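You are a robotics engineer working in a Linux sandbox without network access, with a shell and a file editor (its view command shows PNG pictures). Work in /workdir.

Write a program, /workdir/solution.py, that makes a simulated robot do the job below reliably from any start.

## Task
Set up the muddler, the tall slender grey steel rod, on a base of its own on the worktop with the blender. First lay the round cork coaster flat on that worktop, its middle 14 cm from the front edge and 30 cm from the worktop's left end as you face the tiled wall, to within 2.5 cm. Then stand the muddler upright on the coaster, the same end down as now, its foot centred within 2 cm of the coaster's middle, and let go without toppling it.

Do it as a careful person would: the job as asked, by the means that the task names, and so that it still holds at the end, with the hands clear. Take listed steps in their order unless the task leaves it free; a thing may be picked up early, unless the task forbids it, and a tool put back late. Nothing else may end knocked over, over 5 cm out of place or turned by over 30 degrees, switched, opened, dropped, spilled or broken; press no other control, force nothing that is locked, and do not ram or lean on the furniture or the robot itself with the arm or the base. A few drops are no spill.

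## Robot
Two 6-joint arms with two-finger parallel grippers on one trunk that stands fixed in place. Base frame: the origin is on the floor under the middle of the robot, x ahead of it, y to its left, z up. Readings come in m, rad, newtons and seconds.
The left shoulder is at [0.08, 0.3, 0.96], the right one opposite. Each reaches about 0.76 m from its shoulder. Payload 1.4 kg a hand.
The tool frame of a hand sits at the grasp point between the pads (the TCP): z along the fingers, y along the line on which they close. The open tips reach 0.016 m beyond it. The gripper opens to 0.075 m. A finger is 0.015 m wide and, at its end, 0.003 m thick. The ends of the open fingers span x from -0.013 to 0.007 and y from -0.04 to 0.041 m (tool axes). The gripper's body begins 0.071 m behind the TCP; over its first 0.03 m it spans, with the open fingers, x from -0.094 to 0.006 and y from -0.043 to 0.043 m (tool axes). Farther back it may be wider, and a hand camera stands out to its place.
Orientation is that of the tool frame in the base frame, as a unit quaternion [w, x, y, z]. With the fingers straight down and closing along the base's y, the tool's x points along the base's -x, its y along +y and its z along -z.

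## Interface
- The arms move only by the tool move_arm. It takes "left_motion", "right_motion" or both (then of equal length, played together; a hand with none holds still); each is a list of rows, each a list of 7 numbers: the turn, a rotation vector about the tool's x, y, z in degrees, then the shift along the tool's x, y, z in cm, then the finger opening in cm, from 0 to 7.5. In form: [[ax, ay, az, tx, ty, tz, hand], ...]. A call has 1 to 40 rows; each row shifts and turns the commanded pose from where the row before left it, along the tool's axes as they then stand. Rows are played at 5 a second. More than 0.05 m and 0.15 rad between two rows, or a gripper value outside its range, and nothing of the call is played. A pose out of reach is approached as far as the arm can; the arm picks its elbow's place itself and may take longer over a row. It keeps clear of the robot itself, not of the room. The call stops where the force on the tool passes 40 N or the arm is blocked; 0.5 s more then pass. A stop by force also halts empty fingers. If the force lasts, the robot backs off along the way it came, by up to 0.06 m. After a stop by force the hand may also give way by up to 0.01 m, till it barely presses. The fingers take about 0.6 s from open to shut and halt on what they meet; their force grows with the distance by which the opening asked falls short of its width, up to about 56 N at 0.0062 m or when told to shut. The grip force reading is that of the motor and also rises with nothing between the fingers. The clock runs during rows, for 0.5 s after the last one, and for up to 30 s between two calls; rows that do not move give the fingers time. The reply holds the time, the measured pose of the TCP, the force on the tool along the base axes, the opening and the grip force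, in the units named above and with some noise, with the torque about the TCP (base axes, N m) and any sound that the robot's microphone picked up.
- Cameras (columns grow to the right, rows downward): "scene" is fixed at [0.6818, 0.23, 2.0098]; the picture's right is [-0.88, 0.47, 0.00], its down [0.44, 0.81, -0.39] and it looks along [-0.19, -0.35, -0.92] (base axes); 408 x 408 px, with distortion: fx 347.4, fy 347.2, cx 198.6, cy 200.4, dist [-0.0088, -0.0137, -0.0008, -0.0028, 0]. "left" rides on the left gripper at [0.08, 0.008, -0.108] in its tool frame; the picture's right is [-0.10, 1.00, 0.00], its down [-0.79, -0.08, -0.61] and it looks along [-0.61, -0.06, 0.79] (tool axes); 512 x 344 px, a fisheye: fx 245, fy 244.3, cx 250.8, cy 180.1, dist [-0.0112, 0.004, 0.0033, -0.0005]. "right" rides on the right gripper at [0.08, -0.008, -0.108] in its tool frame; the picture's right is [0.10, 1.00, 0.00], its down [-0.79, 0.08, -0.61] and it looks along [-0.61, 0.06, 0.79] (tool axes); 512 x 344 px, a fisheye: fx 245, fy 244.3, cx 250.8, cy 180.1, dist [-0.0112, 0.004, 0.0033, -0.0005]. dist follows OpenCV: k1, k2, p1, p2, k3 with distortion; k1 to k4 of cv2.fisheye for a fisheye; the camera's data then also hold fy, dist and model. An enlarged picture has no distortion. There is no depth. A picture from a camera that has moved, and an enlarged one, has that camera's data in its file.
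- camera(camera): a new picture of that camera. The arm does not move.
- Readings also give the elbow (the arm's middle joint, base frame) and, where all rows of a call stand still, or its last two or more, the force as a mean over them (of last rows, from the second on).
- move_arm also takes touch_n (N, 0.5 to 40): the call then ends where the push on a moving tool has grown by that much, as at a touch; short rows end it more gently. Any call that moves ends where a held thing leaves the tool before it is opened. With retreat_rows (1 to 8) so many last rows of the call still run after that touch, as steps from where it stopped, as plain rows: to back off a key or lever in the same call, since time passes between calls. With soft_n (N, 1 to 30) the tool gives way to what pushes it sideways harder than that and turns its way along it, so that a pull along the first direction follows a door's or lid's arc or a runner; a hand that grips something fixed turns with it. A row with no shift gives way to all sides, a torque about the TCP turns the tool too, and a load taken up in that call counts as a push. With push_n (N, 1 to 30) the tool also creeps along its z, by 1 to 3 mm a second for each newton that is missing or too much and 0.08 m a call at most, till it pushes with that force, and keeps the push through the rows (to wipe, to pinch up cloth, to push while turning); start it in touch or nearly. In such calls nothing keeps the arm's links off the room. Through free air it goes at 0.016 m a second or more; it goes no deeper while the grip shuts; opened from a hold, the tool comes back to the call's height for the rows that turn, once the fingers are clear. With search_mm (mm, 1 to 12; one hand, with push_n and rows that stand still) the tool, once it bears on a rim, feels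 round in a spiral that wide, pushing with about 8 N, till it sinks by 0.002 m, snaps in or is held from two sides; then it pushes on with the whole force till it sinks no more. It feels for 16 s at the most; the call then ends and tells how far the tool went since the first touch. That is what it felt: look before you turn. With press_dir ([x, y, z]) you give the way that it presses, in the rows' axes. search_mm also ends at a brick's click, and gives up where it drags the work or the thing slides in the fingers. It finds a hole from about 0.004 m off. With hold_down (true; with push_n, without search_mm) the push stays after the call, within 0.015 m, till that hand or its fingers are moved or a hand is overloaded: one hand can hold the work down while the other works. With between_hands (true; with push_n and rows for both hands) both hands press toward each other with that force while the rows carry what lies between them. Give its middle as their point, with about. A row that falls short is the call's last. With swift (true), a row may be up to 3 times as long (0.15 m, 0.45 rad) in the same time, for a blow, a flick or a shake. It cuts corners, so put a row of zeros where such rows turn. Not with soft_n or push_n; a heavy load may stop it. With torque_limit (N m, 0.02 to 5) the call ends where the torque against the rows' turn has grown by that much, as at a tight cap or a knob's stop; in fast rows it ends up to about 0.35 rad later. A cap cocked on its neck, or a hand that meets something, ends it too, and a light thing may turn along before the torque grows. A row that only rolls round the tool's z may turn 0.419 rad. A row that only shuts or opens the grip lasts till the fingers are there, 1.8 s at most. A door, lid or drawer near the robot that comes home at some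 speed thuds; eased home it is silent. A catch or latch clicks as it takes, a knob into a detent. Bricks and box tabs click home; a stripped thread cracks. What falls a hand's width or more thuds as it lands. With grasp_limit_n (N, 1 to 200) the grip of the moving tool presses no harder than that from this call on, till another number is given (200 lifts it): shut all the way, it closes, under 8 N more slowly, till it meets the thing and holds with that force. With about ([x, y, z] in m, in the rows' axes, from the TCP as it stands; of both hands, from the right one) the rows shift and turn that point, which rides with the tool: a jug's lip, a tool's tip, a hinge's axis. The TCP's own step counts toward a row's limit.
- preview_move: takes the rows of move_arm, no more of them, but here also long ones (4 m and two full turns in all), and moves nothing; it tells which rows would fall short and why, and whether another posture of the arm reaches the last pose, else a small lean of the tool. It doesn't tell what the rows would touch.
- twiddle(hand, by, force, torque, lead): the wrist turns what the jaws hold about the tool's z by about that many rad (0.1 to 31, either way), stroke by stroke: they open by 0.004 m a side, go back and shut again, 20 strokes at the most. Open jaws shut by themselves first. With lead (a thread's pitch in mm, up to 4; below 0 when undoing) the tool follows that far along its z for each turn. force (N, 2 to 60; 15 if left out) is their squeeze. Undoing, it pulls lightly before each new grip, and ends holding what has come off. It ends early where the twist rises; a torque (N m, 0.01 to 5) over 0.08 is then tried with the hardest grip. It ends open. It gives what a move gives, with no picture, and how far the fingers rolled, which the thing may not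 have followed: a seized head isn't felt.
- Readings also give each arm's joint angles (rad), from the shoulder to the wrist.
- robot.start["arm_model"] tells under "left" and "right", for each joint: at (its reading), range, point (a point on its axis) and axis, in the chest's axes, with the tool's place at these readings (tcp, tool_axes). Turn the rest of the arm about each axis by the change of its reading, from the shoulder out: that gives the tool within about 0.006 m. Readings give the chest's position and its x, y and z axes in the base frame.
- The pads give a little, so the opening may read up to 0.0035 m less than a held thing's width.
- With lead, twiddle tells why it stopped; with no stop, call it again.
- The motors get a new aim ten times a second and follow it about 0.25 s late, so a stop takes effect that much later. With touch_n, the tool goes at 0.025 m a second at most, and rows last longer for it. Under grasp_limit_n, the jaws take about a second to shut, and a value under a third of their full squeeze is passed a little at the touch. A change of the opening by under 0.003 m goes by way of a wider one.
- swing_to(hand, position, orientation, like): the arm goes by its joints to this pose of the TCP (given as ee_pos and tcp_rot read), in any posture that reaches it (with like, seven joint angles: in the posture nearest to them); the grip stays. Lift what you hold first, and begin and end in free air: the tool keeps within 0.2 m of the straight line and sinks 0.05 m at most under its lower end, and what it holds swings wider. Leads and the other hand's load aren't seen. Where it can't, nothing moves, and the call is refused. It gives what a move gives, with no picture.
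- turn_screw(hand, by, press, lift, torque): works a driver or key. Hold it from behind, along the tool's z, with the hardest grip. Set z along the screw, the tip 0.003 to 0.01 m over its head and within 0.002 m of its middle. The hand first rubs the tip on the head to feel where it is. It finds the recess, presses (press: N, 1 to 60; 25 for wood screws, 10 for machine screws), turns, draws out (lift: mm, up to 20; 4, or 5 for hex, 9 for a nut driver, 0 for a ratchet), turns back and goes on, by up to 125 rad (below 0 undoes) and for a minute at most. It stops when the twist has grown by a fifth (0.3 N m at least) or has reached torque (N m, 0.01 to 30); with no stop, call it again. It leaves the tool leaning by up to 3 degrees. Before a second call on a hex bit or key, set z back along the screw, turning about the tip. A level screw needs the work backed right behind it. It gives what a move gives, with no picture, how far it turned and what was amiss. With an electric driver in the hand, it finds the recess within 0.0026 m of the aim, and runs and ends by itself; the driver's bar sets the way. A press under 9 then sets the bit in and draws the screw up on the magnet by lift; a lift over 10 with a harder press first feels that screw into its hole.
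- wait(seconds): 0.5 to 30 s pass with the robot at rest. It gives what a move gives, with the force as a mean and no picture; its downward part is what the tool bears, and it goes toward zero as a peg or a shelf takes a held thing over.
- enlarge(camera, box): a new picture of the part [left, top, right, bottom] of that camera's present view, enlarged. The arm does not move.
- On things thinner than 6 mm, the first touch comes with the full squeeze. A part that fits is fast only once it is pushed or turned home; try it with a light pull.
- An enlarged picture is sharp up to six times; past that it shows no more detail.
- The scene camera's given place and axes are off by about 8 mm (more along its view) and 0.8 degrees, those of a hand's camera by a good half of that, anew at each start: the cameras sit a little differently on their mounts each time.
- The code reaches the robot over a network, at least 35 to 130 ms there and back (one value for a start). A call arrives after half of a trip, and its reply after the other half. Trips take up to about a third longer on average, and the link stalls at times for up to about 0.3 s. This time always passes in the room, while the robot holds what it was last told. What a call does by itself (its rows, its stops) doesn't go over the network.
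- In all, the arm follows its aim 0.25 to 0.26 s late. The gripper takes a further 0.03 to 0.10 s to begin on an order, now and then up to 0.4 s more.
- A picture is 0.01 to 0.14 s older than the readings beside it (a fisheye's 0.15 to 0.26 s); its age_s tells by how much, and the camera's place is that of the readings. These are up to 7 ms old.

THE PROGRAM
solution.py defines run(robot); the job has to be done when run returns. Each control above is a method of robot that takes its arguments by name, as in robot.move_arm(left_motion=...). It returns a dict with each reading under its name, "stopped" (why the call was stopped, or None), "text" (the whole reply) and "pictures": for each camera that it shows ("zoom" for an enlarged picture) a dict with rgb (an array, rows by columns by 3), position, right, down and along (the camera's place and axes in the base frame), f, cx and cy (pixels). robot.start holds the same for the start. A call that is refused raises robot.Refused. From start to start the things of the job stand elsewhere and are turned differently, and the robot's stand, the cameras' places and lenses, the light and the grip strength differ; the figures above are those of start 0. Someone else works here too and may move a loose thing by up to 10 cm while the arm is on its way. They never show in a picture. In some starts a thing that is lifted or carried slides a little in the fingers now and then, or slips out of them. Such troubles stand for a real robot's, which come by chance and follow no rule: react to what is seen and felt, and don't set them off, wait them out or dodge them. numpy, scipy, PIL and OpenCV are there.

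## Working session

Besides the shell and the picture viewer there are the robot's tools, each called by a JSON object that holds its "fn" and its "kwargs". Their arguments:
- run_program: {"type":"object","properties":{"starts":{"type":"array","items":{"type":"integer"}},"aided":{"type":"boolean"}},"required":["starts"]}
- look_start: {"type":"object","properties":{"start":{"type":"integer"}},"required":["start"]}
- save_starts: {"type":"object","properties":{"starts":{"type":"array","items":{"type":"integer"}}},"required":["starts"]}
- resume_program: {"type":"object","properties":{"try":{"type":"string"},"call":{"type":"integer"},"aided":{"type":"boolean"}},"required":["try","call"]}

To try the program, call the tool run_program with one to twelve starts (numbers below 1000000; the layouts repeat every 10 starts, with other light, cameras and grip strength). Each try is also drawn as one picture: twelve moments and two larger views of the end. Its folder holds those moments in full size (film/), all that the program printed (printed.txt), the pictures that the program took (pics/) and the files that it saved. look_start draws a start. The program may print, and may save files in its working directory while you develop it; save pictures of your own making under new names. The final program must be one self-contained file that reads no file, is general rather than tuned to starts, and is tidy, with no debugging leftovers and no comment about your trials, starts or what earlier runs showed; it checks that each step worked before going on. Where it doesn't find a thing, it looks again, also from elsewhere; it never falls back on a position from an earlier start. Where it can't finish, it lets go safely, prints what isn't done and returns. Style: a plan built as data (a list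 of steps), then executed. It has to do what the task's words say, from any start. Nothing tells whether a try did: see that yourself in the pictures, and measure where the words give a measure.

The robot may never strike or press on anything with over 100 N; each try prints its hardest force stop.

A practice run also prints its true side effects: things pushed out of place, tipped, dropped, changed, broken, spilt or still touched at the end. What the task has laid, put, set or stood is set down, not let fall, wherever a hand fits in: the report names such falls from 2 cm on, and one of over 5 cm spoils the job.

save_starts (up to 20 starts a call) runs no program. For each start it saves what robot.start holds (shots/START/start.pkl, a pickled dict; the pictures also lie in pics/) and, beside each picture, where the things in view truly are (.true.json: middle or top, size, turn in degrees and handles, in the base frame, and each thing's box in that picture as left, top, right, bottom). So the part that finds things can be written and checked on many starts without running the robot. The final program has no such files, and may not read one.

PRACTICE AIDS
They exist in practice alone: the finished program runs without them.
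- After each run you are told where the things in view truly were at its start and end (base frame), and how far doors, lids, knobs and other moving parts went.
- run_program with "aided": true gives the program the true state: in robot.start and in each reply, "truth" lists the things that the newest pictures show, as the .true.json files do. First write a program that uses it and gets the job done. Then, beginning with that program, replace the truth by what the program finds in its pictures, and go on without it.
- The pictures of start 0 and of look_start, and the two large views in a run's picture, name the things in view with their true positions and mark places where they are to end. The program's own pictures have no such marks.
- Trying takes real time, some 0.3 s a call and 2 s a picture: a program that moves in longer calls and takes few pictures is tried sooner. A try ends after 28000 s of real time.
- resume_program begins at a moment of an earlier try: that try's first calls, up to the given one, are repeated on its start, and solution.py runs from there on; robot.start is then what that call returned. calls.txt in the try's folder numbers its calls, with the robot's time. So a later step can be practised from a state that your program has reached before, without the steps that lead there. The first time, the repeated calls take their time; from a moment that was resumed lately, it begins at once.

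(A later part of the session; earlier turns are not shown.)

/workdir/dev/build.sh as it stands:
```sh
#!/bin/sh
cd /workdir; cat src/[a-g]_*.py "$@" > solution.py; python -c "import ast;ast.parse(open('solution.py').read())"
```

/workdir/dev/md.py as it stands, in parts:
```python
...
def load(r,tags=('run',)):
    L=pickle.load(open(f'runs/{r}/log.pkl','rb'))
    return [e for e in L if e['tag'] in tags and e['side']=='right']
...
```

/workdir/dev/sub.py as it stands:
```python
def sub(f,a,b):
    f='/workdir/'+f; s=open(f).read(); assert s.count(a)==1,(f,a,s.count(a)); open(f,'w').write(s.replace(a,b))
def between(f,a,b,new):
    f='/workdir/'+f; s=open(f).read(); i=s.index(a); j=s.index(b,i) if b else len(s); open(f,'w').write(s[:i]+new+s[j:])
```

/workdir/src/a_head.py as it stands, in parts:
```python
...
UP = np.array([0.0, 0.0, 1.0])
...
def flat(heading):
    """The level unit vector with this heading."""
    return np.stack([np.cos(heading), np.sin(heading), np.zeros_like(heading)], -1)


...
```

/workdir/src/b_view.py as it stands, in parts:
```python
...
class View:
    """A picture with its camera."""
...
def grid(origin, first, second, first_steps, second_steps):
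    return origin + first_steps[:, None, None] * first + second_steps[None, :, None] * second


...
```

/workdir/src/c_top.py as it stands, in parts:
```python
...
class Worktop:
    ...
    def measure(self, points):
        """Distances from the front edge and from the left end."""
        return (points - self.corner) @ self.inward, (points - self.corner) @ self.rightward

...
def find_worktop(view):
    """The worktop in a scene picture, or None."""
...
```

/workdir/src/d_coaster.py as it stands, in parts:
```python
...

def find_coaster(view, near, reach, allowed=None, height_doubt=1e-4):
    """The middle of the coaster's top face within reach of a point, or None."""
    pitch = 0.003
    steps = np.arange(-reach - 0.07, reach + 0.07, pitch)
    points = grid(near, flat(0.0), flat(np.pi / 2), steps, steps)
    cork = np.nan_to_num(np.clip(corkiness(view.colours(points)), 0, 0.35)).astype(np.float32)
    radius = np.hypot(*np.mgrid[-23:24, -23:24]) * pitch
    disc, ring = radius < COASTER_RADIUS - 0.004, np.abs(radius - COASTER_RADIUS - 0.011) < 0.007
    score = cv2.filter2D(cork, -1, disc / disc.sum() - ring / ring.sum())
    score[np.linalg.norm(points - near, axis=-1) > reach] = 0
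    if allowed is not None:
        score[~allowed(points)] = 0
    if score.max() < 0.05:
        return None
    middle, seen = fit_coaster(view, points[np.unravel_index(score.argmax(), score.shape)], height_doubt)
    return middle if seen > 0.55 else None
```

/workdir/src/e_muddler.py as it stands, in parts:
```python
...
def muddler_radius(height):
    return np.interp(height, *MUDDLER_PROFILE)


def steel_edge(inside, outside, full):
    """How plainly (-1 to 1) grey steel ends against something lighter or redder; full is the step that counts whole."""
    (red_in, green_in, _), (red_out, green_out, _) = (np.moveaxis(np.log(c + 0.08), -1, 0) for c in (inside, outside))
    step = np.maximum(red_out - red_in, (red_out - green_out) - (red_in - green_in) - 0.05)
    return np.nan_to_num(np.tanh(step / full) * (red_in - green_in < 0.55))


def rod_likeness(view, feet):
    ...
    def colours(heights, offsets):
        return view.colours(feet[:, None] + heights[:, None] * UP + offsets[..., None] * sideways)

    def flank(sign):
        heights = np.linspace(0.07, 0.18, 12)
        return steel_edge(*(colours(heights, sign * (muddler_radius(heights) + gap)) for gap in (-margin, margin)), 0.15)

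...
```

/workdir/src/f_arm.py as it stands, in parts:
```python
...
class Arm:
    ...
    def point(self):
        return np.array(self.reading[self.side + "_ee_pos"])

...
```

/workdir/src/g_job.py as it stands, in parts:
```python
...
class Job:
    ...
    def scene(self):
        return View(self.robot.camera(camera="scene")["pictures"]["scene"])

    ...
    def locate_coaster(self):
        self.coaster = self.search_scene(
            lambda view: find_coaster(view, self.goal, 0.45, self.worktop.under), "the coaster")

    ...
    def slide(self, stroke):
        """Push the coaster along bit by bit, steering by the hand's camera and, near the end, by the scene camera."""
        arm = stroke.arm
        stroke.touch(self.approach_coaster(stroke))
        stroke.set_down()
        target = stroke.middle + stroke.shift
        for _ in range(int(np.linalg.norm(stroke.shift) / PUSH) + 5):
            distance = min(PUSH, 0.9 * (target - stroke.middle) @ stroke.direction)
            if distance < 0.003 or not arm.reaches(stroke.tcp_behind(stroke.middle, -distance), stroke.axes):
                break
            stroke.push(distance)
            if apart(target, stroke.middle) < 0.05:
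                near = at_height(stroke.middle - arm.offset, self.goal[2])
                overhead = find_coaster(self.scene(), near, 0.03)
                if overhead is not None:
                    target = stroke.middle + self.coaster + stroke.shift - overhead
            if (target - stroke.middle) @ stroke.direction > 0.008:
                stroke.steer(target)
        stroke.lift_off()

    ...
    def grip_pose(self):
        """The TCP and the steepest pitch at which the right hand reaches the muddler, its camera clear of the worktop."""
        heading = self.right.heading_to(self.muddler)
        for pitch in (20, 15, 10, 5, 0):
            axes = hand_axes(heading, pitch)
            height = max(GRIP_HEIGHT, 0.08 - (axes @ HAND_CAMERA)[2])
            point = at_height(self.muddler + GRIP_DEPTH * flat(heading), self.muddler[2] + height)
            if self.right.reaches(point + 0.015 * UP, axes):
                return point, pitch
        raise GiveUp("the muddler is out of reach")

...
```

```bash
cd /workdir && python - <<'EOF'
exec(open('dev/sub.py').read())
sub('src/d_coaster.py','def find_coaster(view, near, reach, allowed=None, height_doubt=1e-4):','def find_coaster(view, near, reach, allowed=None, height_doubt=1e-4, least_seen=0.55):')
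sub('src/d_coaster.py','return middle if seen > 0.55 else None','return middle if seen > least_seen else None')
sub('src/g_job.py','find_coaster(view, self.goal, 0.45, self.worktop.under), "the coaster")','find_coaster(view, self.goal, 0.45, self.worktop.under, least_seen=0.35), "the coaster")')
EOF
cat > dev/t19.py <<'EOF'
import pickle,json,time,sys
exec(''.join(open(f'src/{n}.py').read() for n in ('a_head','b_view','c_top','d_coaster')))
np.set_printoptions(precision=1,suppress=True,linewidth=160)
def tr(n): return {t['name']:t for t in json.load(open(f'shots/{n}/pics/000_scene.true.json'))['things']}
LAY={}
for n in range(60):
    for k,t in tr(n).items(): LAY.setdefault(n%10,{}).setdefault(k,t)
_f=fit_coaster
last=[0]
def fit_coaster(*a):
    r=_f(*a); last[0]=r[1]; return r
S={}
for n in range(60):
    v=View(pickle.load(open(f'shots/{n}/start.pkl','rb'))['pictures']['scene']); T=dict(LAY[n%10]); T.update(tr(n))
    w=find_worktop(v)
    last[0]=-1
    c=find_coaster(v,w.point(0.14,0.3)+0.006*UP,0.45,w.under,least_seen=0.35)
    top=T['left back bar worktop']['top']; corner=np.array([top[0]-0.31,top[1]+0.3,0.91]); ct=np.array(T['coaster']['centre'])
    e=None if c is None else (np.array(w.measure(c))-[ct[0]-corner[0],corner[1]-ct[1]])*1000
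    S.setdefault(n%10,[]).append('%d:%.2f%s'%(n,last[0],e))
for k in S: print(k,*S[k])
EOF
python dev/t19.py
```

```text
0 0:1.00[-0.4  2.9] 10:1.00[-2.   1.4] 20:1.00[-1.7  2.2] 30:1.00[1.1 3.9] 40:1.00[-0.1  2.8] 50:1.00[-0.5  2.5]
1 1:1.00[-1.6  1.2] 11:1.00[1.2 1.3] 21:1.00[-1.4 -1.5] 31:1.00[-0.2  4. ] 41:1.00[-3.   0.9] 51:1.00[-3.4  3.3]
2 2:1.00[-2.2  1.7] 12:1.00[-0.9  2.2] 22:1.00[-1.4  2.4] 32:1.00[-1.8  2.5] 42:1.00[2.8 3. ] 52:1.00[0.6 3.7]
3 3:0.88[-1.8  5.4] 13:0.83[0.9 2.9] 23:0.75[-1.2 -1.9] 33:0.62[-0.3  2.2] 43:0.65[1.8 3. ] 53:0.47[-1.1 -1.9]
4 4:1.00[-0.   4.2] 14:1.00[2.7 4.3] 24:1.00[-1.7  1.3] 34:1.00[-2.3  1.5] 44:1.00[-0.3  1.6] 54:1.00[-1.2  2.7]
5 5:1.00[-1.4  4.1] 15:1.00[0.4 2.3] 25:1.00[-1.   2.5] 35:1.00[-1.6  2.6] 45:1.00[-3.6  1.2] 55:1.00[0.1 3.2]
6 6:1.00[-1.   1.6] 16:1.00[-1.   2.2] 26:1.00[-0.2  3.3] 36:1.00[-0.4  2.8] 46:1.00[-1.5  2.6] 56:1.00[0.3 2.8]
7 7:1.00[-1.   2.1] 17:1.00[-3.2 -1.7] 27:1.00[-1.8  1.3] 37:1.00[-0.4  2.8] 47:1.00[-0.5  2.7] 57:1.00[-1.   1.8]
8 8:1.00[-2.1  1.8] 18:1.00[2.9 3.7] 28:1.00[0.1 2.8] 38:1.00[-1.8  2.9] 48:1.00[2.  5.7] 58:1.00[-0.   1.7]
9 9:1.00[-1.6  2.6] 19:1.00[-1.2 -0.3] 29:0.83[-4.5 -2.8] 39:1.00[-1.9  2.2] 49:1.00[-0.9  2.8] 59:1.00[-3.8 -2.1]
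```

```bash
cd /workdir && cat > dev/t20.py <<'EOF'
import pickle,json,time,sys
exec(''.join(open(f'src/{n}.py').read() for n in ('a_head','b_view','c_top','d_coaster')))
def tr(n): return {t['name']:t for t in json.load(open(f'shots/{n}/pics/000_scene.true.json'))['things']}
tiles=[]
for n in (3,13,23,33,43,53):
    v=View(pickle.load(open(f'shots/{n}/start.pkl','rb'))['pictures']['scene'])
    w=find_worktop(v)
    c=find_coaster(v,w.point(0.14,0.3)+0.006*UP,0.45,w.under,least_seen=0.35)
    print(n,w.measure(c))
    steps=np.arange(-0.1,0.1,0.0006)
    im=np.nan_to_num(v.colours(grid(c,-flat(0.0),-flat(np.pi/2),steps,steps)))
    tiles.append(np.uint8(im*255))
cv2.imwrite('dev/a.png',np.vstack([np.hstack(tiles[:3]),np.hstack(tiles[3:])])[...,::-1])
EOF
python dev/t20.py
```

```text
3 (np.float64(0.047194080117298635), np.float64(0.04835858121391179))
13 (np.float64(0.04986556770101728), np.float64(0.04592016569234403))
23 (np.float64(0.04783469922058901), np.float64(0.04106521716724216))
33 (np.float64(0.048680514289952126), np.float64(0.04518423555992479))
43 (np.float64(0.050804522267022256), np.float64(0.04602187622267807))
53 (np.float64(0.04793354549008026), np.float64(0.041093214670610216))
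```

View /workdir/dev/a.png

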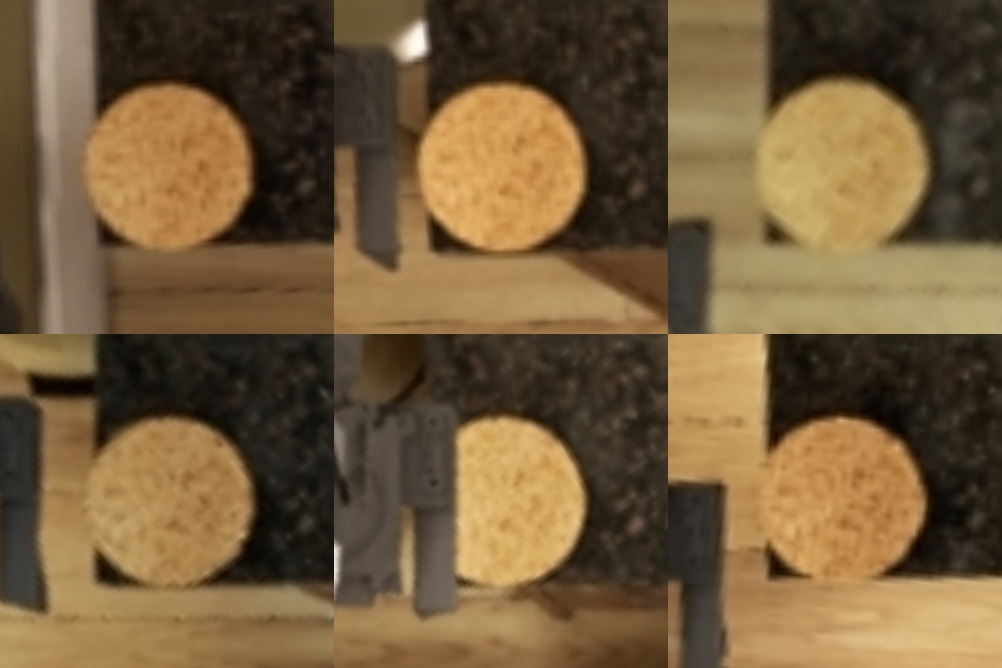

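```bash
cd /workdir && python - <<'EOF'
exec(open('dev/sub.py').read())
sub('src/d_coaster.py','least_seen=0.55):','least_seen=0.35):')
sub('src/g_job.py','find_coaster(view, self.goal, 0.45, self.worktop.under, least_seen=0.35), "the coaster")','find_coaster(view, self.goal, 0.45, self.worktop.under), "the coaster")')
sub('src/g_job.py','overhead = find_coaster(self.scene(), near, 0.03)','overhead = find_coaster(self.scene(), near, 0.03, least_seen=0.55)')
EOF
cat dev/t16.py | head -50; cat dev/log.py; dev/build.sh dev/log.py
```

```text
exec(open('dev/t13.py').read())
trial('new',fit_coaster,4)
rng=np.random.default_rng(1)
for kind,doubt in (('scene',1e-4),('high',0.01),('watch',1e-4),('low',0.002)):
    for dist in (0.015,0.03,0.06,0.1):
        S=[];n=0;ok=0
        for k,tag,vd,ref in D[::2]:
            if k!=kind: continue
            g=ref+dist*flat(rng.uniform(0,6.28)); m,seen=fit_coaster(unpack(vd),g,doubt); n+=1
            if apart(m,ref)>0.012: S.append((seen,apart(m,g)))
            else: ok+=1
        S=np.array(S).reshape(-1,2); print(kind,dist,n,'converged',ok,'wrong with seen>.35:',(S[:,0]>0.35).sum(),'and within 8mm',((S[:,0]>0.35)&(S[:,1]<0.008)).sum(),'>.55:',(S[:,0]>0.55).sum())
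miss=[tag for k,tag,vd,ref in D if k=='high' and (lambda m:m is None or apart(m,ref)>0.02)(find_coaster(unpack(vd),ref+[0.015,-0.01,-0.008],0.07,height_doubt=0.01))]; print('high misses',miss)

# ---- development only
import pickle, time
np.set_printoptions(precision=4, suppress=True, linewidth=160)
class Spy:
    def __init__(s, robot):
        s.r = robot; s.start = robot.start; s.Refused = robot.Refused; s.log = []; s.truth = {}; s.f = open('trace.txt', 'w'); s.note(robot.start); s.job = None; s.n = 0
    def note(s, r):
        s.truth.update({t['name']: t for t in r.get('truth', [])})
    def say(s, *a):
        print(*a, file=s.f); s.f.flush()
    def brief(s):
        m, c = s.truth.get('steel muddler'), s.truth.get('coaster')
        return f"| C {c and c['centre'][:2]} M {m and (m['centre'], m['tilt'], m.get('foot_top_z'))}"
    def move_arm(s, **k):
        r = s.r.move_arm(**k); s.note(r); s.n += 1
        side = 'left' if 'left_motion' in k else 'right'; A = getattr(s.job, side)
        p = np.array(r[side + '_ee_pos'])
        import sys; fr = sys._getframe(3)
        if fr.f_code.co_name == 'skim':
            s.say(s.n, side[0], r['clock'], p, 'err', ((p - at_height(fr.f_locals['stop'], fr.f_locals['point'][2])) * 1000).round(1), 'lift %.1f' % (A.lift * 1000), 'tip %.0f' % (A.tip_ahead * 1000), sys._getframe(4).f_code.co_name[:2], s.brief(), r['stopped'] or '', 'OOR' if 'out of reach' in r['text'] else ''); return r
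        s.say(s.n, side[0], r['clock'], p, 'lag', ((p - A.aim) * 1000).round(0), 'F', r[side + '_contact_force'], r[side + '_opening'], r[side + '_grasp_force'], s.brief(), r['stopped'] or '', 'OOR' if 'out of reach' in r['text'] else '', [l for l in r['text'].split('\n') if 'sound' in l or 'hear' in l] or '')
        return r
    def wait(s, **k):
        r = s.r.wait(**k); s.note(r); s.n += 1; return r
    def keep(s, r, name, cam):
        import inspect
        s.note(r); s.n += 1; A = getattr(s.job, cam, None) if cam != 'scene' else None
        tag = [f.function for f in inspect.stack()[2:6] if f.function not in ('look', 'scene')][0]
        s.log.append(dict(n=s.n, tag=tag, side=cam, zoom=name == 'zoom', cam=r['pictures'][name], truth=dict(s.truth), fresh=[t['name'] for t in r.get('truth', [])], pos=A and A.point, rot=A and A.read_rot_, skew=A and A.skew, grip=A and A.opening))
        s.say(s.n, 'PICTURE', name, cam, tag, A and np.degrees(turn_vector(A.skew)).round(1), s.brief())
        return r
    def camera(s, camera): return s.keep(s.r.camera(camera=camera), camera, camera)
    def enlarge(s, camera, box): return s.keep(s.r.enlarge(camera=camera, box=box), 'zoom', camera)
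Arm.read_rot_ = Arm.read_axes
_init = Job.__init__
def init(self, robot): robot.job = self; _init(self, robot)
Job.__init__ = init
_slide = Job.slide
def slide(self, s):
    msg = f"STROKE {s.arm.side} h={np.degrees(s.heading):.0f} shift={(s.shift[:2]*1000).round(0)}"
    print(msg); self.robot.say(msg); _slide(self, s)
Job.slide = slide
_loc = Job.locate_coaster
def loc(self):
    _loc(self); T = self.robot.truth; w = T.get('left back bar worktop'); c = T.get('coaster')
    msg = f"coaster off {((self.coaster-self.goal)[:2]*1000).round(0)}" + (f" true {((np.array(c['centre'][:2])-w['top'][:2]+[0.17,0.0])*1000).round(0)}" if w and c else '')
    self.robot.say(msg)
Job.locate_coaster = loc
_fit = fit_coaster
SPY = []
def fit_coaster(view, guess, height_doubt):
    m, seen = _fit(view, guess, height_doubt); c = SPY[0].truth.get('coaster')
    SPY[0].say('   fit', m, 'seen %.2f' % seen, c and ((m - c['centre'] - [0, 0, 0.003]) * 1000).round(0)); return m, seen
_fm = fit_muddler
def fit_muddler(view, guess, doubt):
    m, seen = _fm(view, guess, doubt); c = SPY[0].truth.get('steel muddler')
    SPY[0].say('   mfit', m, 'seen %.2f' % seen, c and ((m - at_height(c['centre'], c['foot_top_z'][0])) * 1000).round(0)); return m, seen
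_fd = find_muddler
def find_muddler(*a):
    m = _fd(*a); c = SPY[0].truth.get('steel muddler')
    SPY[0].say('   mfind', m, c and c['centre']); return m
_fc = foot_on_coaster
def foot_on_coaster(*a):
    o = _fc(*a); T = SPY[0].truth; m, c = T.get('steel muddler'), T.get('coaster')
    msg = f"foot {o is not None and (o[:2]*1000).round(0)}" + (f" true {((np.array(m['centre'])-c['centre'])[:2]*1000).round(0)} tilt {m['tilt']}" if m and c else '')
    o is not None and print(msg); SPY[0].say(msg); return o
_ml = muddler_lean
def muddler_lean(*a):
    l = _ml(*a); msg = 'lean %.1f' % np.degrees(l); print(msg); SPY[0].say(msg); return l
def _wrap(name, f):
    def g(job): SPY[0].say('STEP', name); f(job)
    return g
PLAN = [(n, _wrap(n, f)) for n, f in PLAN]
_run = run
def run(robot):
    spy = Spy(robot); SPY.append(spy)
    try: _run(spy)
    finally: pickle.dump(spy.log, open('log.pkl', 'wb'))
```

{"fn": "run_program", "kwargs": {"starts": [53,33,23], "aided": true}}

```text
start 53: the program ran to its end; ended at 209 s after 231 calls; force stops 0; side effects: none; picture: runs/022_start53/film.png
truly, at the start (base frame, m): coaster middle [0.377, 0.234, 0.913], turned 180.0 degrees; left back bar worktop top [0.638, -0.023, 0.91], turned -90.0 degrees; steel muddler middle [0.683, -0.154, 1.012], turned 130.0 degrees; sponge middle [0.44, -0.18, 0.926]; blender speed dial middle [0.569, 0.054, 0.995], turned to 0.0 degrees (shut 0.0, open 120.0); blender middle [0.66, 0.07, 0.985], turned -80.0 degrees; blender jug middle [0.664, 0.045, 1.163], turned -80.0 degrees
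truly, at the end (base frame, m): coaster middle [0.47, -0.022, 0.913], turned 179.0 degrees; left back bar worktop top [0.638, -0.023, 0.91], turned -90.0 degrees; steel muddler middle [0.471, -0.022, 1.018], turned 153.0 degrees; sponge middle [0.44, -0.18, 0.926]; blender speed dial middle [0.569, 0.054, 0.995], turned to 0.0 degrees (shut 0.0, open 120.0); blender jug middle [0.664, 0.045, 1.163], turned -80.0 degrees; blender middle [0.66, 0.07, 0.985], turned -80.0 degrees
truly, parts that move: blender speed dial turns from 0 (shut) to 120 (open) degrees: 0 at the start, 0 to 0 on the way, 0 at the end; back bar cupboard door turns from 0 (shut) to 94 (open) degrees: 0 at the start, 0 to 0 on the way, 0 at the end
STROKE left h=20 shift=[  97. -257.]
Looking for the coaster again: the coaster has been moved
STROKE left h=25 shift=[  93. -185.]
foot [7. 4.] true [7. 1.] tilt 1
lean -1.7
foot [3. 0.] true [ 4. -1.] tilt 2
lean 0.3
foot [ 2. -0.] true [1. 0.] tilt 0
foot [2. 1.] true [1. 0.] tilt 0
Done: the muddler stands on the coaster.

start 33: the program ran to its end; ended at 190 s after 204 calls; force stops 0; side effects: none; picture: runs/022_start33/film.png
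truly, at the start (base frame, m): coaster middle [0.377, 0.234, 0.913], turned 180.0 degrees; left back bar worktop top [0.638, -0.023, 0.91], turned -90.0 degrees; steel muddler middle [0.683, -0.154, 1.012], turned 130.0 degrees; sponge middle [0.44, -0.18, 0.926]; blender speed dial middle [0.569, 0.054, 0.995], turned to 0.0 degrees (shut 0.0, open 120.0); blender middle [0.66, 0.07, 0.985], turned -80.0 degrees; blender jug middle [0.664, 0.045, 1.163], turned -80.0 degrees
truly, at the end (base frame, m): coaster middle [0.47, -0.019, 0.913], turned 167.0 degrees; left back bar worktop top [0.638, -0.023, 0.91], turned -90.0 degrees; steel muddler middle [0.474, -0.015, 1.018], turned 151.0 degrees; sponge middle [0.44, -0.18, 0.926]; blender speed dial middle [0.569, 0.054, 0.995], turned to 0.0 degrees (shut 0.0, open 120.0); blender jug middle [0.664, 0.045, 1.163], turned -80.0 degrees; blender middle [0.66, 0.07, 0.985], turned -80.0 degrees
truly, parts that move: blender speed dial turns from 0 (shut) to 120 (open) degrees: 0 at the start, 0 to 0 on the way, 0 at the end; back bar cupboard door turns from 0 (shut) to 94 (open) degrees: 0 at the start, 0 to 0 on the way, 0 at the end
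STROKE left h=20 shift=[  91. -255.]
foot [5. 5.] true [1. 3.] tilt 2
lean -2.0
foot [5. 5.] true [4. 4.] tilt 0
foot [4. 4.] true [4. 4.] tilt 0
Done: the muddler stands on the coaster.

start 23: the program ran to its end; ended at 210 s after 219 calls; force stops 0; side effects: none; picture: runs/022_start23/film.png
truly, at the start (base frame, m): coaster middle [0.377, 0.234, 0.913], turned 180.0 degrees; left back bar worktop top [0.638, -0.023, 0.91], turned -90.0 degrees; steel muddler middle [0.683, -0.154, 1.012], turned 130.0 degrees; sponge middle [0.44, -0.18, 0.926]; blender speed dial middle [0.569, 0.054, 0.995], turned to 0.0 degrees (shut 0.0, open 120.0); blender middle [0.66, 0.07, 0.985], turned -80.0 degrees; blender jug middle [0.664, 0.045, 1.163], turned -80.0 degrees
truly, at the end (base frame, m): coaster middle [0.466, -0.018, 0.913], turned 170.0 degrees; left back bar worktop top [0.638, -0.023, 0.91], turned -90.0 degrees; steel muddler middle [0.463, -0.018, 1.018], turned 152.0 degrees; sponge middle [0.44, -0.18, 0.926]; blender speed dial middle [0.569, 0.054, 0.995], turned to 0.0 degrees (shut 0.0, open 120.0); blender jug middle [0.664, 0.045, 1.163], turned -80.0 degrees; blender middle [0.66, 0.07, 0.985], turned -80.0 degrees
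truly, parts that move: blender speed dial turns from 0 (shut) to 120 (open) degrees: 0 at the start, 0 to 0 on the way, 0 at the end; back bar cupboard door turns from 0 (shut) to 94 (open) degrees: 0 at the start, 0 to 0 on the way, 0 at the end
STROKE left h=15 shift=[  89. -260.]
foot [-2.  2.] true [-5. -1.] tilt 1
lean -1.7
foot [-2.  2.] true [-3.  0.] tilt 0
foot [-2.  2.] true [-3.  0.] tilt 0
Done: the muddler stands on the coaster.
```

```bash
cd /workdir && for f in src/[b-g]_*.py; do python - "$f" <<'EOF'
import sys
p=sys.argv[1]; s=open(p).read()
open(p,'w').write('\n\n'+s.strip('\n')+'\n')
EOF
done; python - <<'EOF'
s=open('/workdir/src/a_head.py').read(); open('/workdir/src/a_head.py','w').write(s.strip('\n')+'\n')
EOF
dev/build.sh; wc -l solution.py; awk 'length>120{print FILENAME": "FNR": "length}' solution.py; python -m pyflakes solution.py 2>&1 | head; python - <<'EOF'
import ast,re,collections
s=open('/workdir/solution.py').read()
t=ast.parse(s)
names=set()
for n in ast.walk(t):
    if isinstance(n,(ast.FunctionDef,ast.ClassDef)): names.add(n.name)
    if isinstance(n,ast.Name) and isinstance(n.ctx,ast.Store): names.add(n.id)
    if isinstance(n,ast.Attribute) and isinstance(n.ctx,ast.Store): names.add(n.attr)
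for k in sorted(names):
    c=len(re.findall(r'\b'+k+r'\b',s))
    if c<2: print('unused',k)
print(re.findall(r'\n{4,}',s).__len__())
EOF
grep -n -i -E "truth|open\(|pickle|trial|start [0-9]|debug" solution.py
```

```text
1034 solution.py
solution.py: 360: 121
solution.py: 865: 122
python3.13: No module named pyflakes
unused run
0
```

```bash
cd /workdir && sed -n '360p;865p' solution.py; python - <<'EOF'
exec(open('dev/sub.py').read())
sub('src/e_muddler.py','''        return steel_edge(*(colours(heights, sign * (muddler_radius(heights) + gap)) for gap in (-margin, margin)), 0.15)''','''        inside, outside = (colours(heights, sign * (muddler_radius(heights) + gap)) for gap in (-margin, margin))
        return steel_edge(inside, outside, 0.15)''')
sub('src/g_job.py','''"""The TCP and the steepest pitch at which the right hand reaches the muddler, its camera clear of the worktop."""''','''"""The TCP and the steepest pitch that reach the muddler with the right hand's camera clear of the worktop."""''')
EOF
dev/build.sh; awk 'length>120{print FILENAME": "FNR": "length}' solution.py; cp solution.py dev/final_v1.py
```

```text
        return steel_edge(*(colours(heights, sign * (muddler_radius(heights) + gap)) for gap in (-margin, margin)), 0.15)
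        """The TCP and the steepest pitch at which the right hand reaches the muddler, its camera clear of the worktop."""
```

{"fn": "run_program", "kwargs": {"starts": [100,101,102,103,104,105,106,107,108,109]}}

```text
start 100: the program ran to its end; ended at 184 s after 204 calls; force stops 0; side effects: none; picture: runs/023_start100/film.png
truly, at the start (base frame, m): coaster middle [0.455, 0.157, 0.913], turned -144.0 degrees; left back bar worktop top [0.688, -0.073, 0.91], turned -90.0 degrees; steel muddler middle [0.635, -0.365, 1.012], turned 38.0 degrees; sponge middle [0.49, -0.23, 0.926]; blender speed dial middle [0.619, 0.004, 0.995], turned to 0.0 degrees (shut 0.0, open 120.0); blender middle [0.71, 0.02, 0.985], turned -80.0 degrees
truly, at the end (base frame, m): coaster middle [0.522, -0.062, 0.913], turned -142.0 degrees; left back bar worktop top [0.688, -0.073, 0.91], turned -90.0 degrees; steel muddler middle [0.519, -0.063, 1.018], turned 71.0 degrees; sponge middle [0.49, -0.23, 0.926]; blender speed dial middle [0.619, 0.004, 0.995], turned to 0.0 degrees (shut 0.0, open 120.0)
truly, parts that move: blender speed dial turns from 0 (shut) to 120 (open) degrees: 0 at the start, 0 to 0 on the way, 0 at the end; back bar cupboard door turns from 0 (shut) to 94 (open) degrees: 0 at the start, 0 to 0 on the way, 0 at the end; tap spout turns from 0 (shut) to 60 (open) degrees: 0 at the start, 0 to 0 on the way, 0 at the end
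Done: the muddler stands on the coaster.

start 101: the program ran to its end; ended at 214 s after 239 calls; force stops 0; side effects: none; picture: runs/023_start101/film.png
truly, at the start (base frame, m): coaster middle [0.448, 0.203, 0.913], turned 39.0 degrees; left back bar worktop top [0.688, 0.027, 0.91], turned -90.0 degrees; steel muddler middle [0.643, -0.172, 1.012], turned -110.0 degrees; sponge middle [0.49, -0.13, 0.926]; blender speed dial middle [0.619, 0.104, 0.995], turned to 0.0 degrees (shut 0.0, open 120.0)
truly, at the end (base frame, m): coaster middle [0.52, 0.029, 0.913], turned 22.0 degrees; left back bar worktop top [0.688, 0.027, 0.91], turned -90.0 degrees; steel muddler middle [0.518, 0.027, 1.018], turned -88.0 degrees; sponge middle [0.49, -0.13, 0.926]; blender speed dial middle [0.619, 0.104, 0.995], turned to 0.0 degrees (shut 0.0, open 120.0)
truly, parts that move: blender speed dial turns from 0 (shut) to 120 (open) degrees: 0 at the start, 0 to 0 on the way, 0 at the end; back bar cupboard door turns from 0 (shut) to 94 (open) degrees: 0 at the start, 0 to 0 on the way, 0 at the end
Looking for the coaster again: the coaster has been moved
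Done: the muddler stands on the coaster.

start 102: the program ran to its end; ended at 191 s after 199 calls; force stops 0; side effects: none; picture: runs/023_start102/film.png
truly, at the start (base frame, m): coaster middle [0.448, 0.124, 0.913], turned 1.0 degrees; left back bar worktop top [0.688, -0.073, 0.91], turned -90.0 degrees; steel muddler middle [0.615, -0.331, 1.012], turned 26.0 degrees; sponge middle [0.49, -0.23, 0.926]; blender speed dial middle [0.619, 0.004, 0.995], turned to 0.0 degrees (shut 0.0, open 120.0); blender middle [0.71, 0.02, 0.985], turned -80.0 degrees
truly, at the end (base frame, m): coaster middle [0.517, -0.068, 0.913], turned -9.0 degrees; left back bar worktop top [0.688, -0.073, 0.91], turned -90.0 degrees; steel muddler middle [0.516, -0.071, 1.018], turned 57.0 degrees; sponge middle [0.49, -0.23, 0.926]; blender speed dial middle [0.619, 0.004, 0.995], turned to 0.0 degrees (shut 0.0, open 120.0)
truly, parts that move: blender speed dial turns from 0 (shut) to 120 (open) degrees: 0 at the start, 0 to 0 on the way, 0 at the end; back bar cupboard door turns from 0 (shut) to 94 (open) degrees: 0 at the start, 0 to 0 on the way, 0 at the end; tap spout turns from 0 (shut) to 60 (open) degrees: 0 at the start, 0 to 0 on the way, 0 at the end
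Done: the muddler stands on the coaster.

start 103: the program ran to its end; ended at 195 s after 210 calls; force stops 0; side effects: none; picture: runs/023_start103/film.png
truly, at the start (base frame, m): coaster middle [0.377, 0.234, 0.913], turned 180.0 degrees; left back bar worktop top [0.638, -0.023, 0.91], turned -90.0 degrees; steel muddler middle [0.683, -0.154, 1.012], turned 130.0 degrees; blender speed dial middle [0.569, 0.054, 0.995], turned to 0.0 degrees (shut 0.0, open 120.0); sponge middle [0.44, -0.18, 0.926]; blender middle [0.66, 0.07, 0.985], turned -80.0 degrees; blender jug middle [0.664, 0.045, 1.163], turned -80.0 degrees
truly, at the end (base frame, m): coaster middle [0.465, -0.018, 0.913], turned 176.0 degrees; left back bar worktop top [0.638, -0.023, 0.91], turned -90.0 degrees; steel muddler middle [0.468, -0.018, 1.018], turned 152.0 degrees; sponge middle [0.44, -0.18, 0.926]; blender speed dial middle [0.569, 0.054, 0.995], turned to 0.0 degrees (shut 0.0, open 120.0); blender jug middle [0.664, 0.045, 1.163], turned -80.0 degrees; blender middle [0.66, 0.07, 0.985], turned -80.0 degrees
truly, parts that move: blender speed dial turns from 0 (shut) to 120 (open) degrees: 0 at the start, 0 to 0 on the way, 0 at the end; back bar cupboard door turns from 0 (shut) to 94 (open) degrees: 0 at the start, 0 to 0 on the way, 0 at the end
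Looking for the coaster again: the coaster has been moved
Done: the muddler stands on the coaster.

start 104: the program ran to its end; ended at 203 s after 201 calls; force stops 0; side effects: none; picture: runs/023_start104/film.png
truly, at the start (base frame, m): coaster middle [0.489, 0.075, 0.913], turned 91.0 degrees; left back bar worktop top [0.688, -0.123, 0.91], turned -90.0 degrees; steel muddler middle [0.642, -0.353, 1.012], turned -130.0 degrees; sponge middle [0.49, -0.28, 0.926]; blender speed dial middle [0.619, -0.046, 0.995], turned to 0.0 degrees (shut 0.0, open 120.0); back bar cupboard door middle [0.427, -0.098, 0.515], turned to 0.0 degrees (shut 0.0, open 94.0)
truly, at the end (base frame, m): coaster middle [0.52, -0.121, 0.913], turned 84.0 degrees; left back bar worktop top [0.688, -0.123, 0.91], turned -90.0 degrees; steel muddler middle [0.522, -0.12, 1.018], turned -104.0 degrees; sponge middle [0.49, -0.28, 0.926]; blender speed dial middle [0.619, -0.046, 0.995], turned to 0.0 degrees (shut 0.0, open 120.0)
truly, parts that move: blender speed dial turns from 0 (shut) to 120 (open) degrees: 0 at the start, 0 to 0 on the way, 0 at the end; back bar cupboard door turns from 0 (shut) to 94 (open) degrees: 0 at the start, 0 to 0 on the way, 0 at the end; tap spout turns from 0 (shut) to 60 (open) degrees: 0 at the start, 0 to 0 on the way, 0 at the end
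Looking for the coaster again: the coaster has been moved
Done: the muddler stands on the coaster.

start 105: the program ran to its end; ended at 197 s after 220 calls; force stops 0; side effects: none; picture: runs/023_start105/film.png
truly, at the start (base frame, m): coaster middle [0.536, 0.185, 0.913], turned -41.0 degrees; left back bar worktop top [0.738, -0.023, 0.91], turned -90.0 degrees; steel muddler middle [0.707, -0.119, 1.012], turned -36.0 degrees; sponge middle [0.54, -0.18, 0.926]; blender speed dial middle [0.669, 0.054, 0.995], turned to 0.0 degrees (shut 0.0, open 120.0)
truly, at the end (base frame, m): coaster middle [0.571, -0.019, 0.913], turned -41.0 degrees; left back bar worktop top [0.738, -0.023, 0.91], turned -90.0 degrees; steel muddler middle [0.573, -0.02, 1.018], turned -21.0 degrees; sponge middle [0.54, -0.18, 0.926]; blender speed dial middle [0.669, 0.054, 0.995], turned to 0.0 degrees (shut 0.0, open 120.0)
truly, parts that move: blender speed dial turns from 0 (shut) to 120 (open) degrees: 0 at the start, 0 to 0 on the way, 0 at the end; back bar cupboard door turns from 0 (shut) to 94 (open) degrees: 0 at the start, 0 to 0 on the way, 0 at the end
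Done: the muddler stands on the coaster.

start 106: the program ran to its end; ended at 179 s after 201 calls; force stops 0; side effects: none; picture: runs/023_start106/film.png
truly, at the start (base frame, m): coaster middle [0.416, 0.167, 0.913], turned 107.0 degrees; left back bar worktop top [0.638, -0.073, 0.91], turned -90.0 degrees; steel muddler middle [0.615, -0.369, 1.012], turned 63.0 degrees; sponge middle [0.44, -0.23, 0.926]; blender speed dial middle [0.569, 0.004, 0.995], turned to 0.0 degrees (shut 0.0, open 120.0)
truly, at the end (base frame, m): coaster middle [0.474, -0.066, 0.913], turned 90.0 degrees; left back bar worktop top [0.638, -0.073, 0.91], turned -90.0 degrees; steel muddler middle [0.473, -0.065, 1.018], turned 100.0 degrees; sponge middle [0.44, -0.23, 0.926]; blender speed dial middle [0.569, 0.004, 0.995], turned to 0.0 degrees (shut 0.0, open 120.0)
truly, parts that move: blender speed dial turns from 0 (shut) to 120 (open) degrees: 0 at the start, 0 to 0 on the way, 0 at the end; back bar cupboard door turns from 0 (shut) to 94 (open) degrees: 0 at the start, 0 to 0 on the way, 0 at the end; tap spout turns from 0 (shut) to 60 (open) degrees: 0 at the start, 0 to 0 on the way, 0 at the end; tap lever turns from 0 (shut) to 40 (open) degrees: 0 at the start, 0 to 0 on the way, 0 at the end
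Done: the muddler stands on the coaster.

start 107: the program ran to its end; ended at 170 s after 170 calls; force stops 0; side effects: none; picture: runs/023_start107/film.png
truly, at the start (base frame, m): coaster middle [0.453, -0.029, 0.913], turned -23.0 degrees; left back bar worktop top [0.688, -0.073, 0.91], turned -90.0 degrees; steel muddler middle [0.675, -0.155, 1.012], turned -126.0 degrees; sponge middle [0.49, -0.23, 0.926]; blender speed dial middle [0.619, 0.004, 0.995], turned to 0.0 degrees (shut 0.0, open 120.0); blender middle [0.71, 0.02, 0.985], turned -80.0 degrees
truly, at the end (base frame, m): coaster middle [0.526, -0.073, 0.913], turned -34.0 degrees; left back bar worktop top [0.688, -0.073, 0.91], turned -90.0 degrees; steel muddler middle [0.522, -0.073, 1.018], turned -108.0 degrees; sponge middle [0.49, -0.23, 0.926]; blender speed dial middle [0.619, 0.004, 0.995], turned to 0.0 degrees (shut 0.0, open 120.0)
truly, parts that move: blender speed dial turns from 0 (shut) to 120 (open) degrees: 0 at the start, 0 to 0 on the way, 0 at the end; back bar cupboard door turns from 0 (shut) to 94 (open) degrees: 0 at the start, 0 to 0 on the way, 0 at the end
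Done: the muddler stands on the coaster.

start 108: the program ran to its end; ended at 220 s after 227 calls; force stops 0; side effects: none; picture: runs/023_start108/film.png
truly, at the start (base frame, m): coaster middle [0.565, 0.207, 0.913], turned 100.0 degrees; left back bar worktop top [0.738, -0.023, 0.91], turned -90.0 degrees; steel muddler middle [0.716, -0.307, 1.012], turned 160.0 degrees; sponge middle [0.54, -0.18, 0.926]
truly, at the end (base frame, m): coaster middle [0.568, -0.023, 0.913], turned 92.0 degrees; left back bar worktop top [0.738, -0.023, 0.91], turned -90.0 degrees; steel muddler middle [0.568, -0.022, 1.018], turned -171.0 degrees; sponge middle [0.54, -0.18, 0.926]
truly, parts that move: blender speed dial turns from 0 (shut) to 120 (open) degrees: 0 at the start, 0 to 0 on the way, 0 at the end; back bar cupboard door turns from 0 (shut) to 94 (open) degrees: 0 at the start, 0 to 0 on the way, 0 at the end; tap spout turns from 0 (shut) to 60 (open) degrees: 0 at the start, 0 to 0 on the way, 0 at the end
Looking for the coaster again: the coaster has been moved
Done: the muddler stands on the coaster.

start 109: the program ran to its end; ended at 164 s after 166 calls; force stops 0; side effects: none; picture: runs/023_start109/film.png
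truly, at the start (base frame, m): coaster middle [0.489, 0.008, 0.913], turned 151.0 degrees; left back bar worktop top [0.688, -0.073, 0.91], turned -90.0 degrees; steel muddler middle [0.623, -0.263, 1.012], turned 103.0 degrees; sponge middle [0.49, -0.23, 0.926]; blender speed dial middle [0.619, 0.004, 0.995], turned to 0.0 degrees (shut 0.0, open 120.0); blender middle [0.71, 0.02, 0.985], turned -80.0 degrees
truly, at the end (base frame, m): coaster middle [0.52, -0.064, 0.913], turned 151.0 degrees; left back bar worktop top [0.688, -0.073, 0.91], turned -90.0 degrees; steel muddler middle [0.52, -0.063, 1.018], turned 126.0 degrees; sponge middle [0.49, -0.23, 0.926]; blender speed dial middle [0.619, 0.004, 0.995], turned to 0.0 degrees (shut 0.0, open 120.0)
truly, parts that move: blender speed dial turns from 0 (shut) to 120 (open) degrees: 0 at the start, 0 to 0 on the way, 0 at the end; back bar cupboard door turns from 0 (shut) to 94 (open) degrees: 0 at the start, 0 to 0 on the way, 0 at the end
Done: the muddler stands on the coaster.
```

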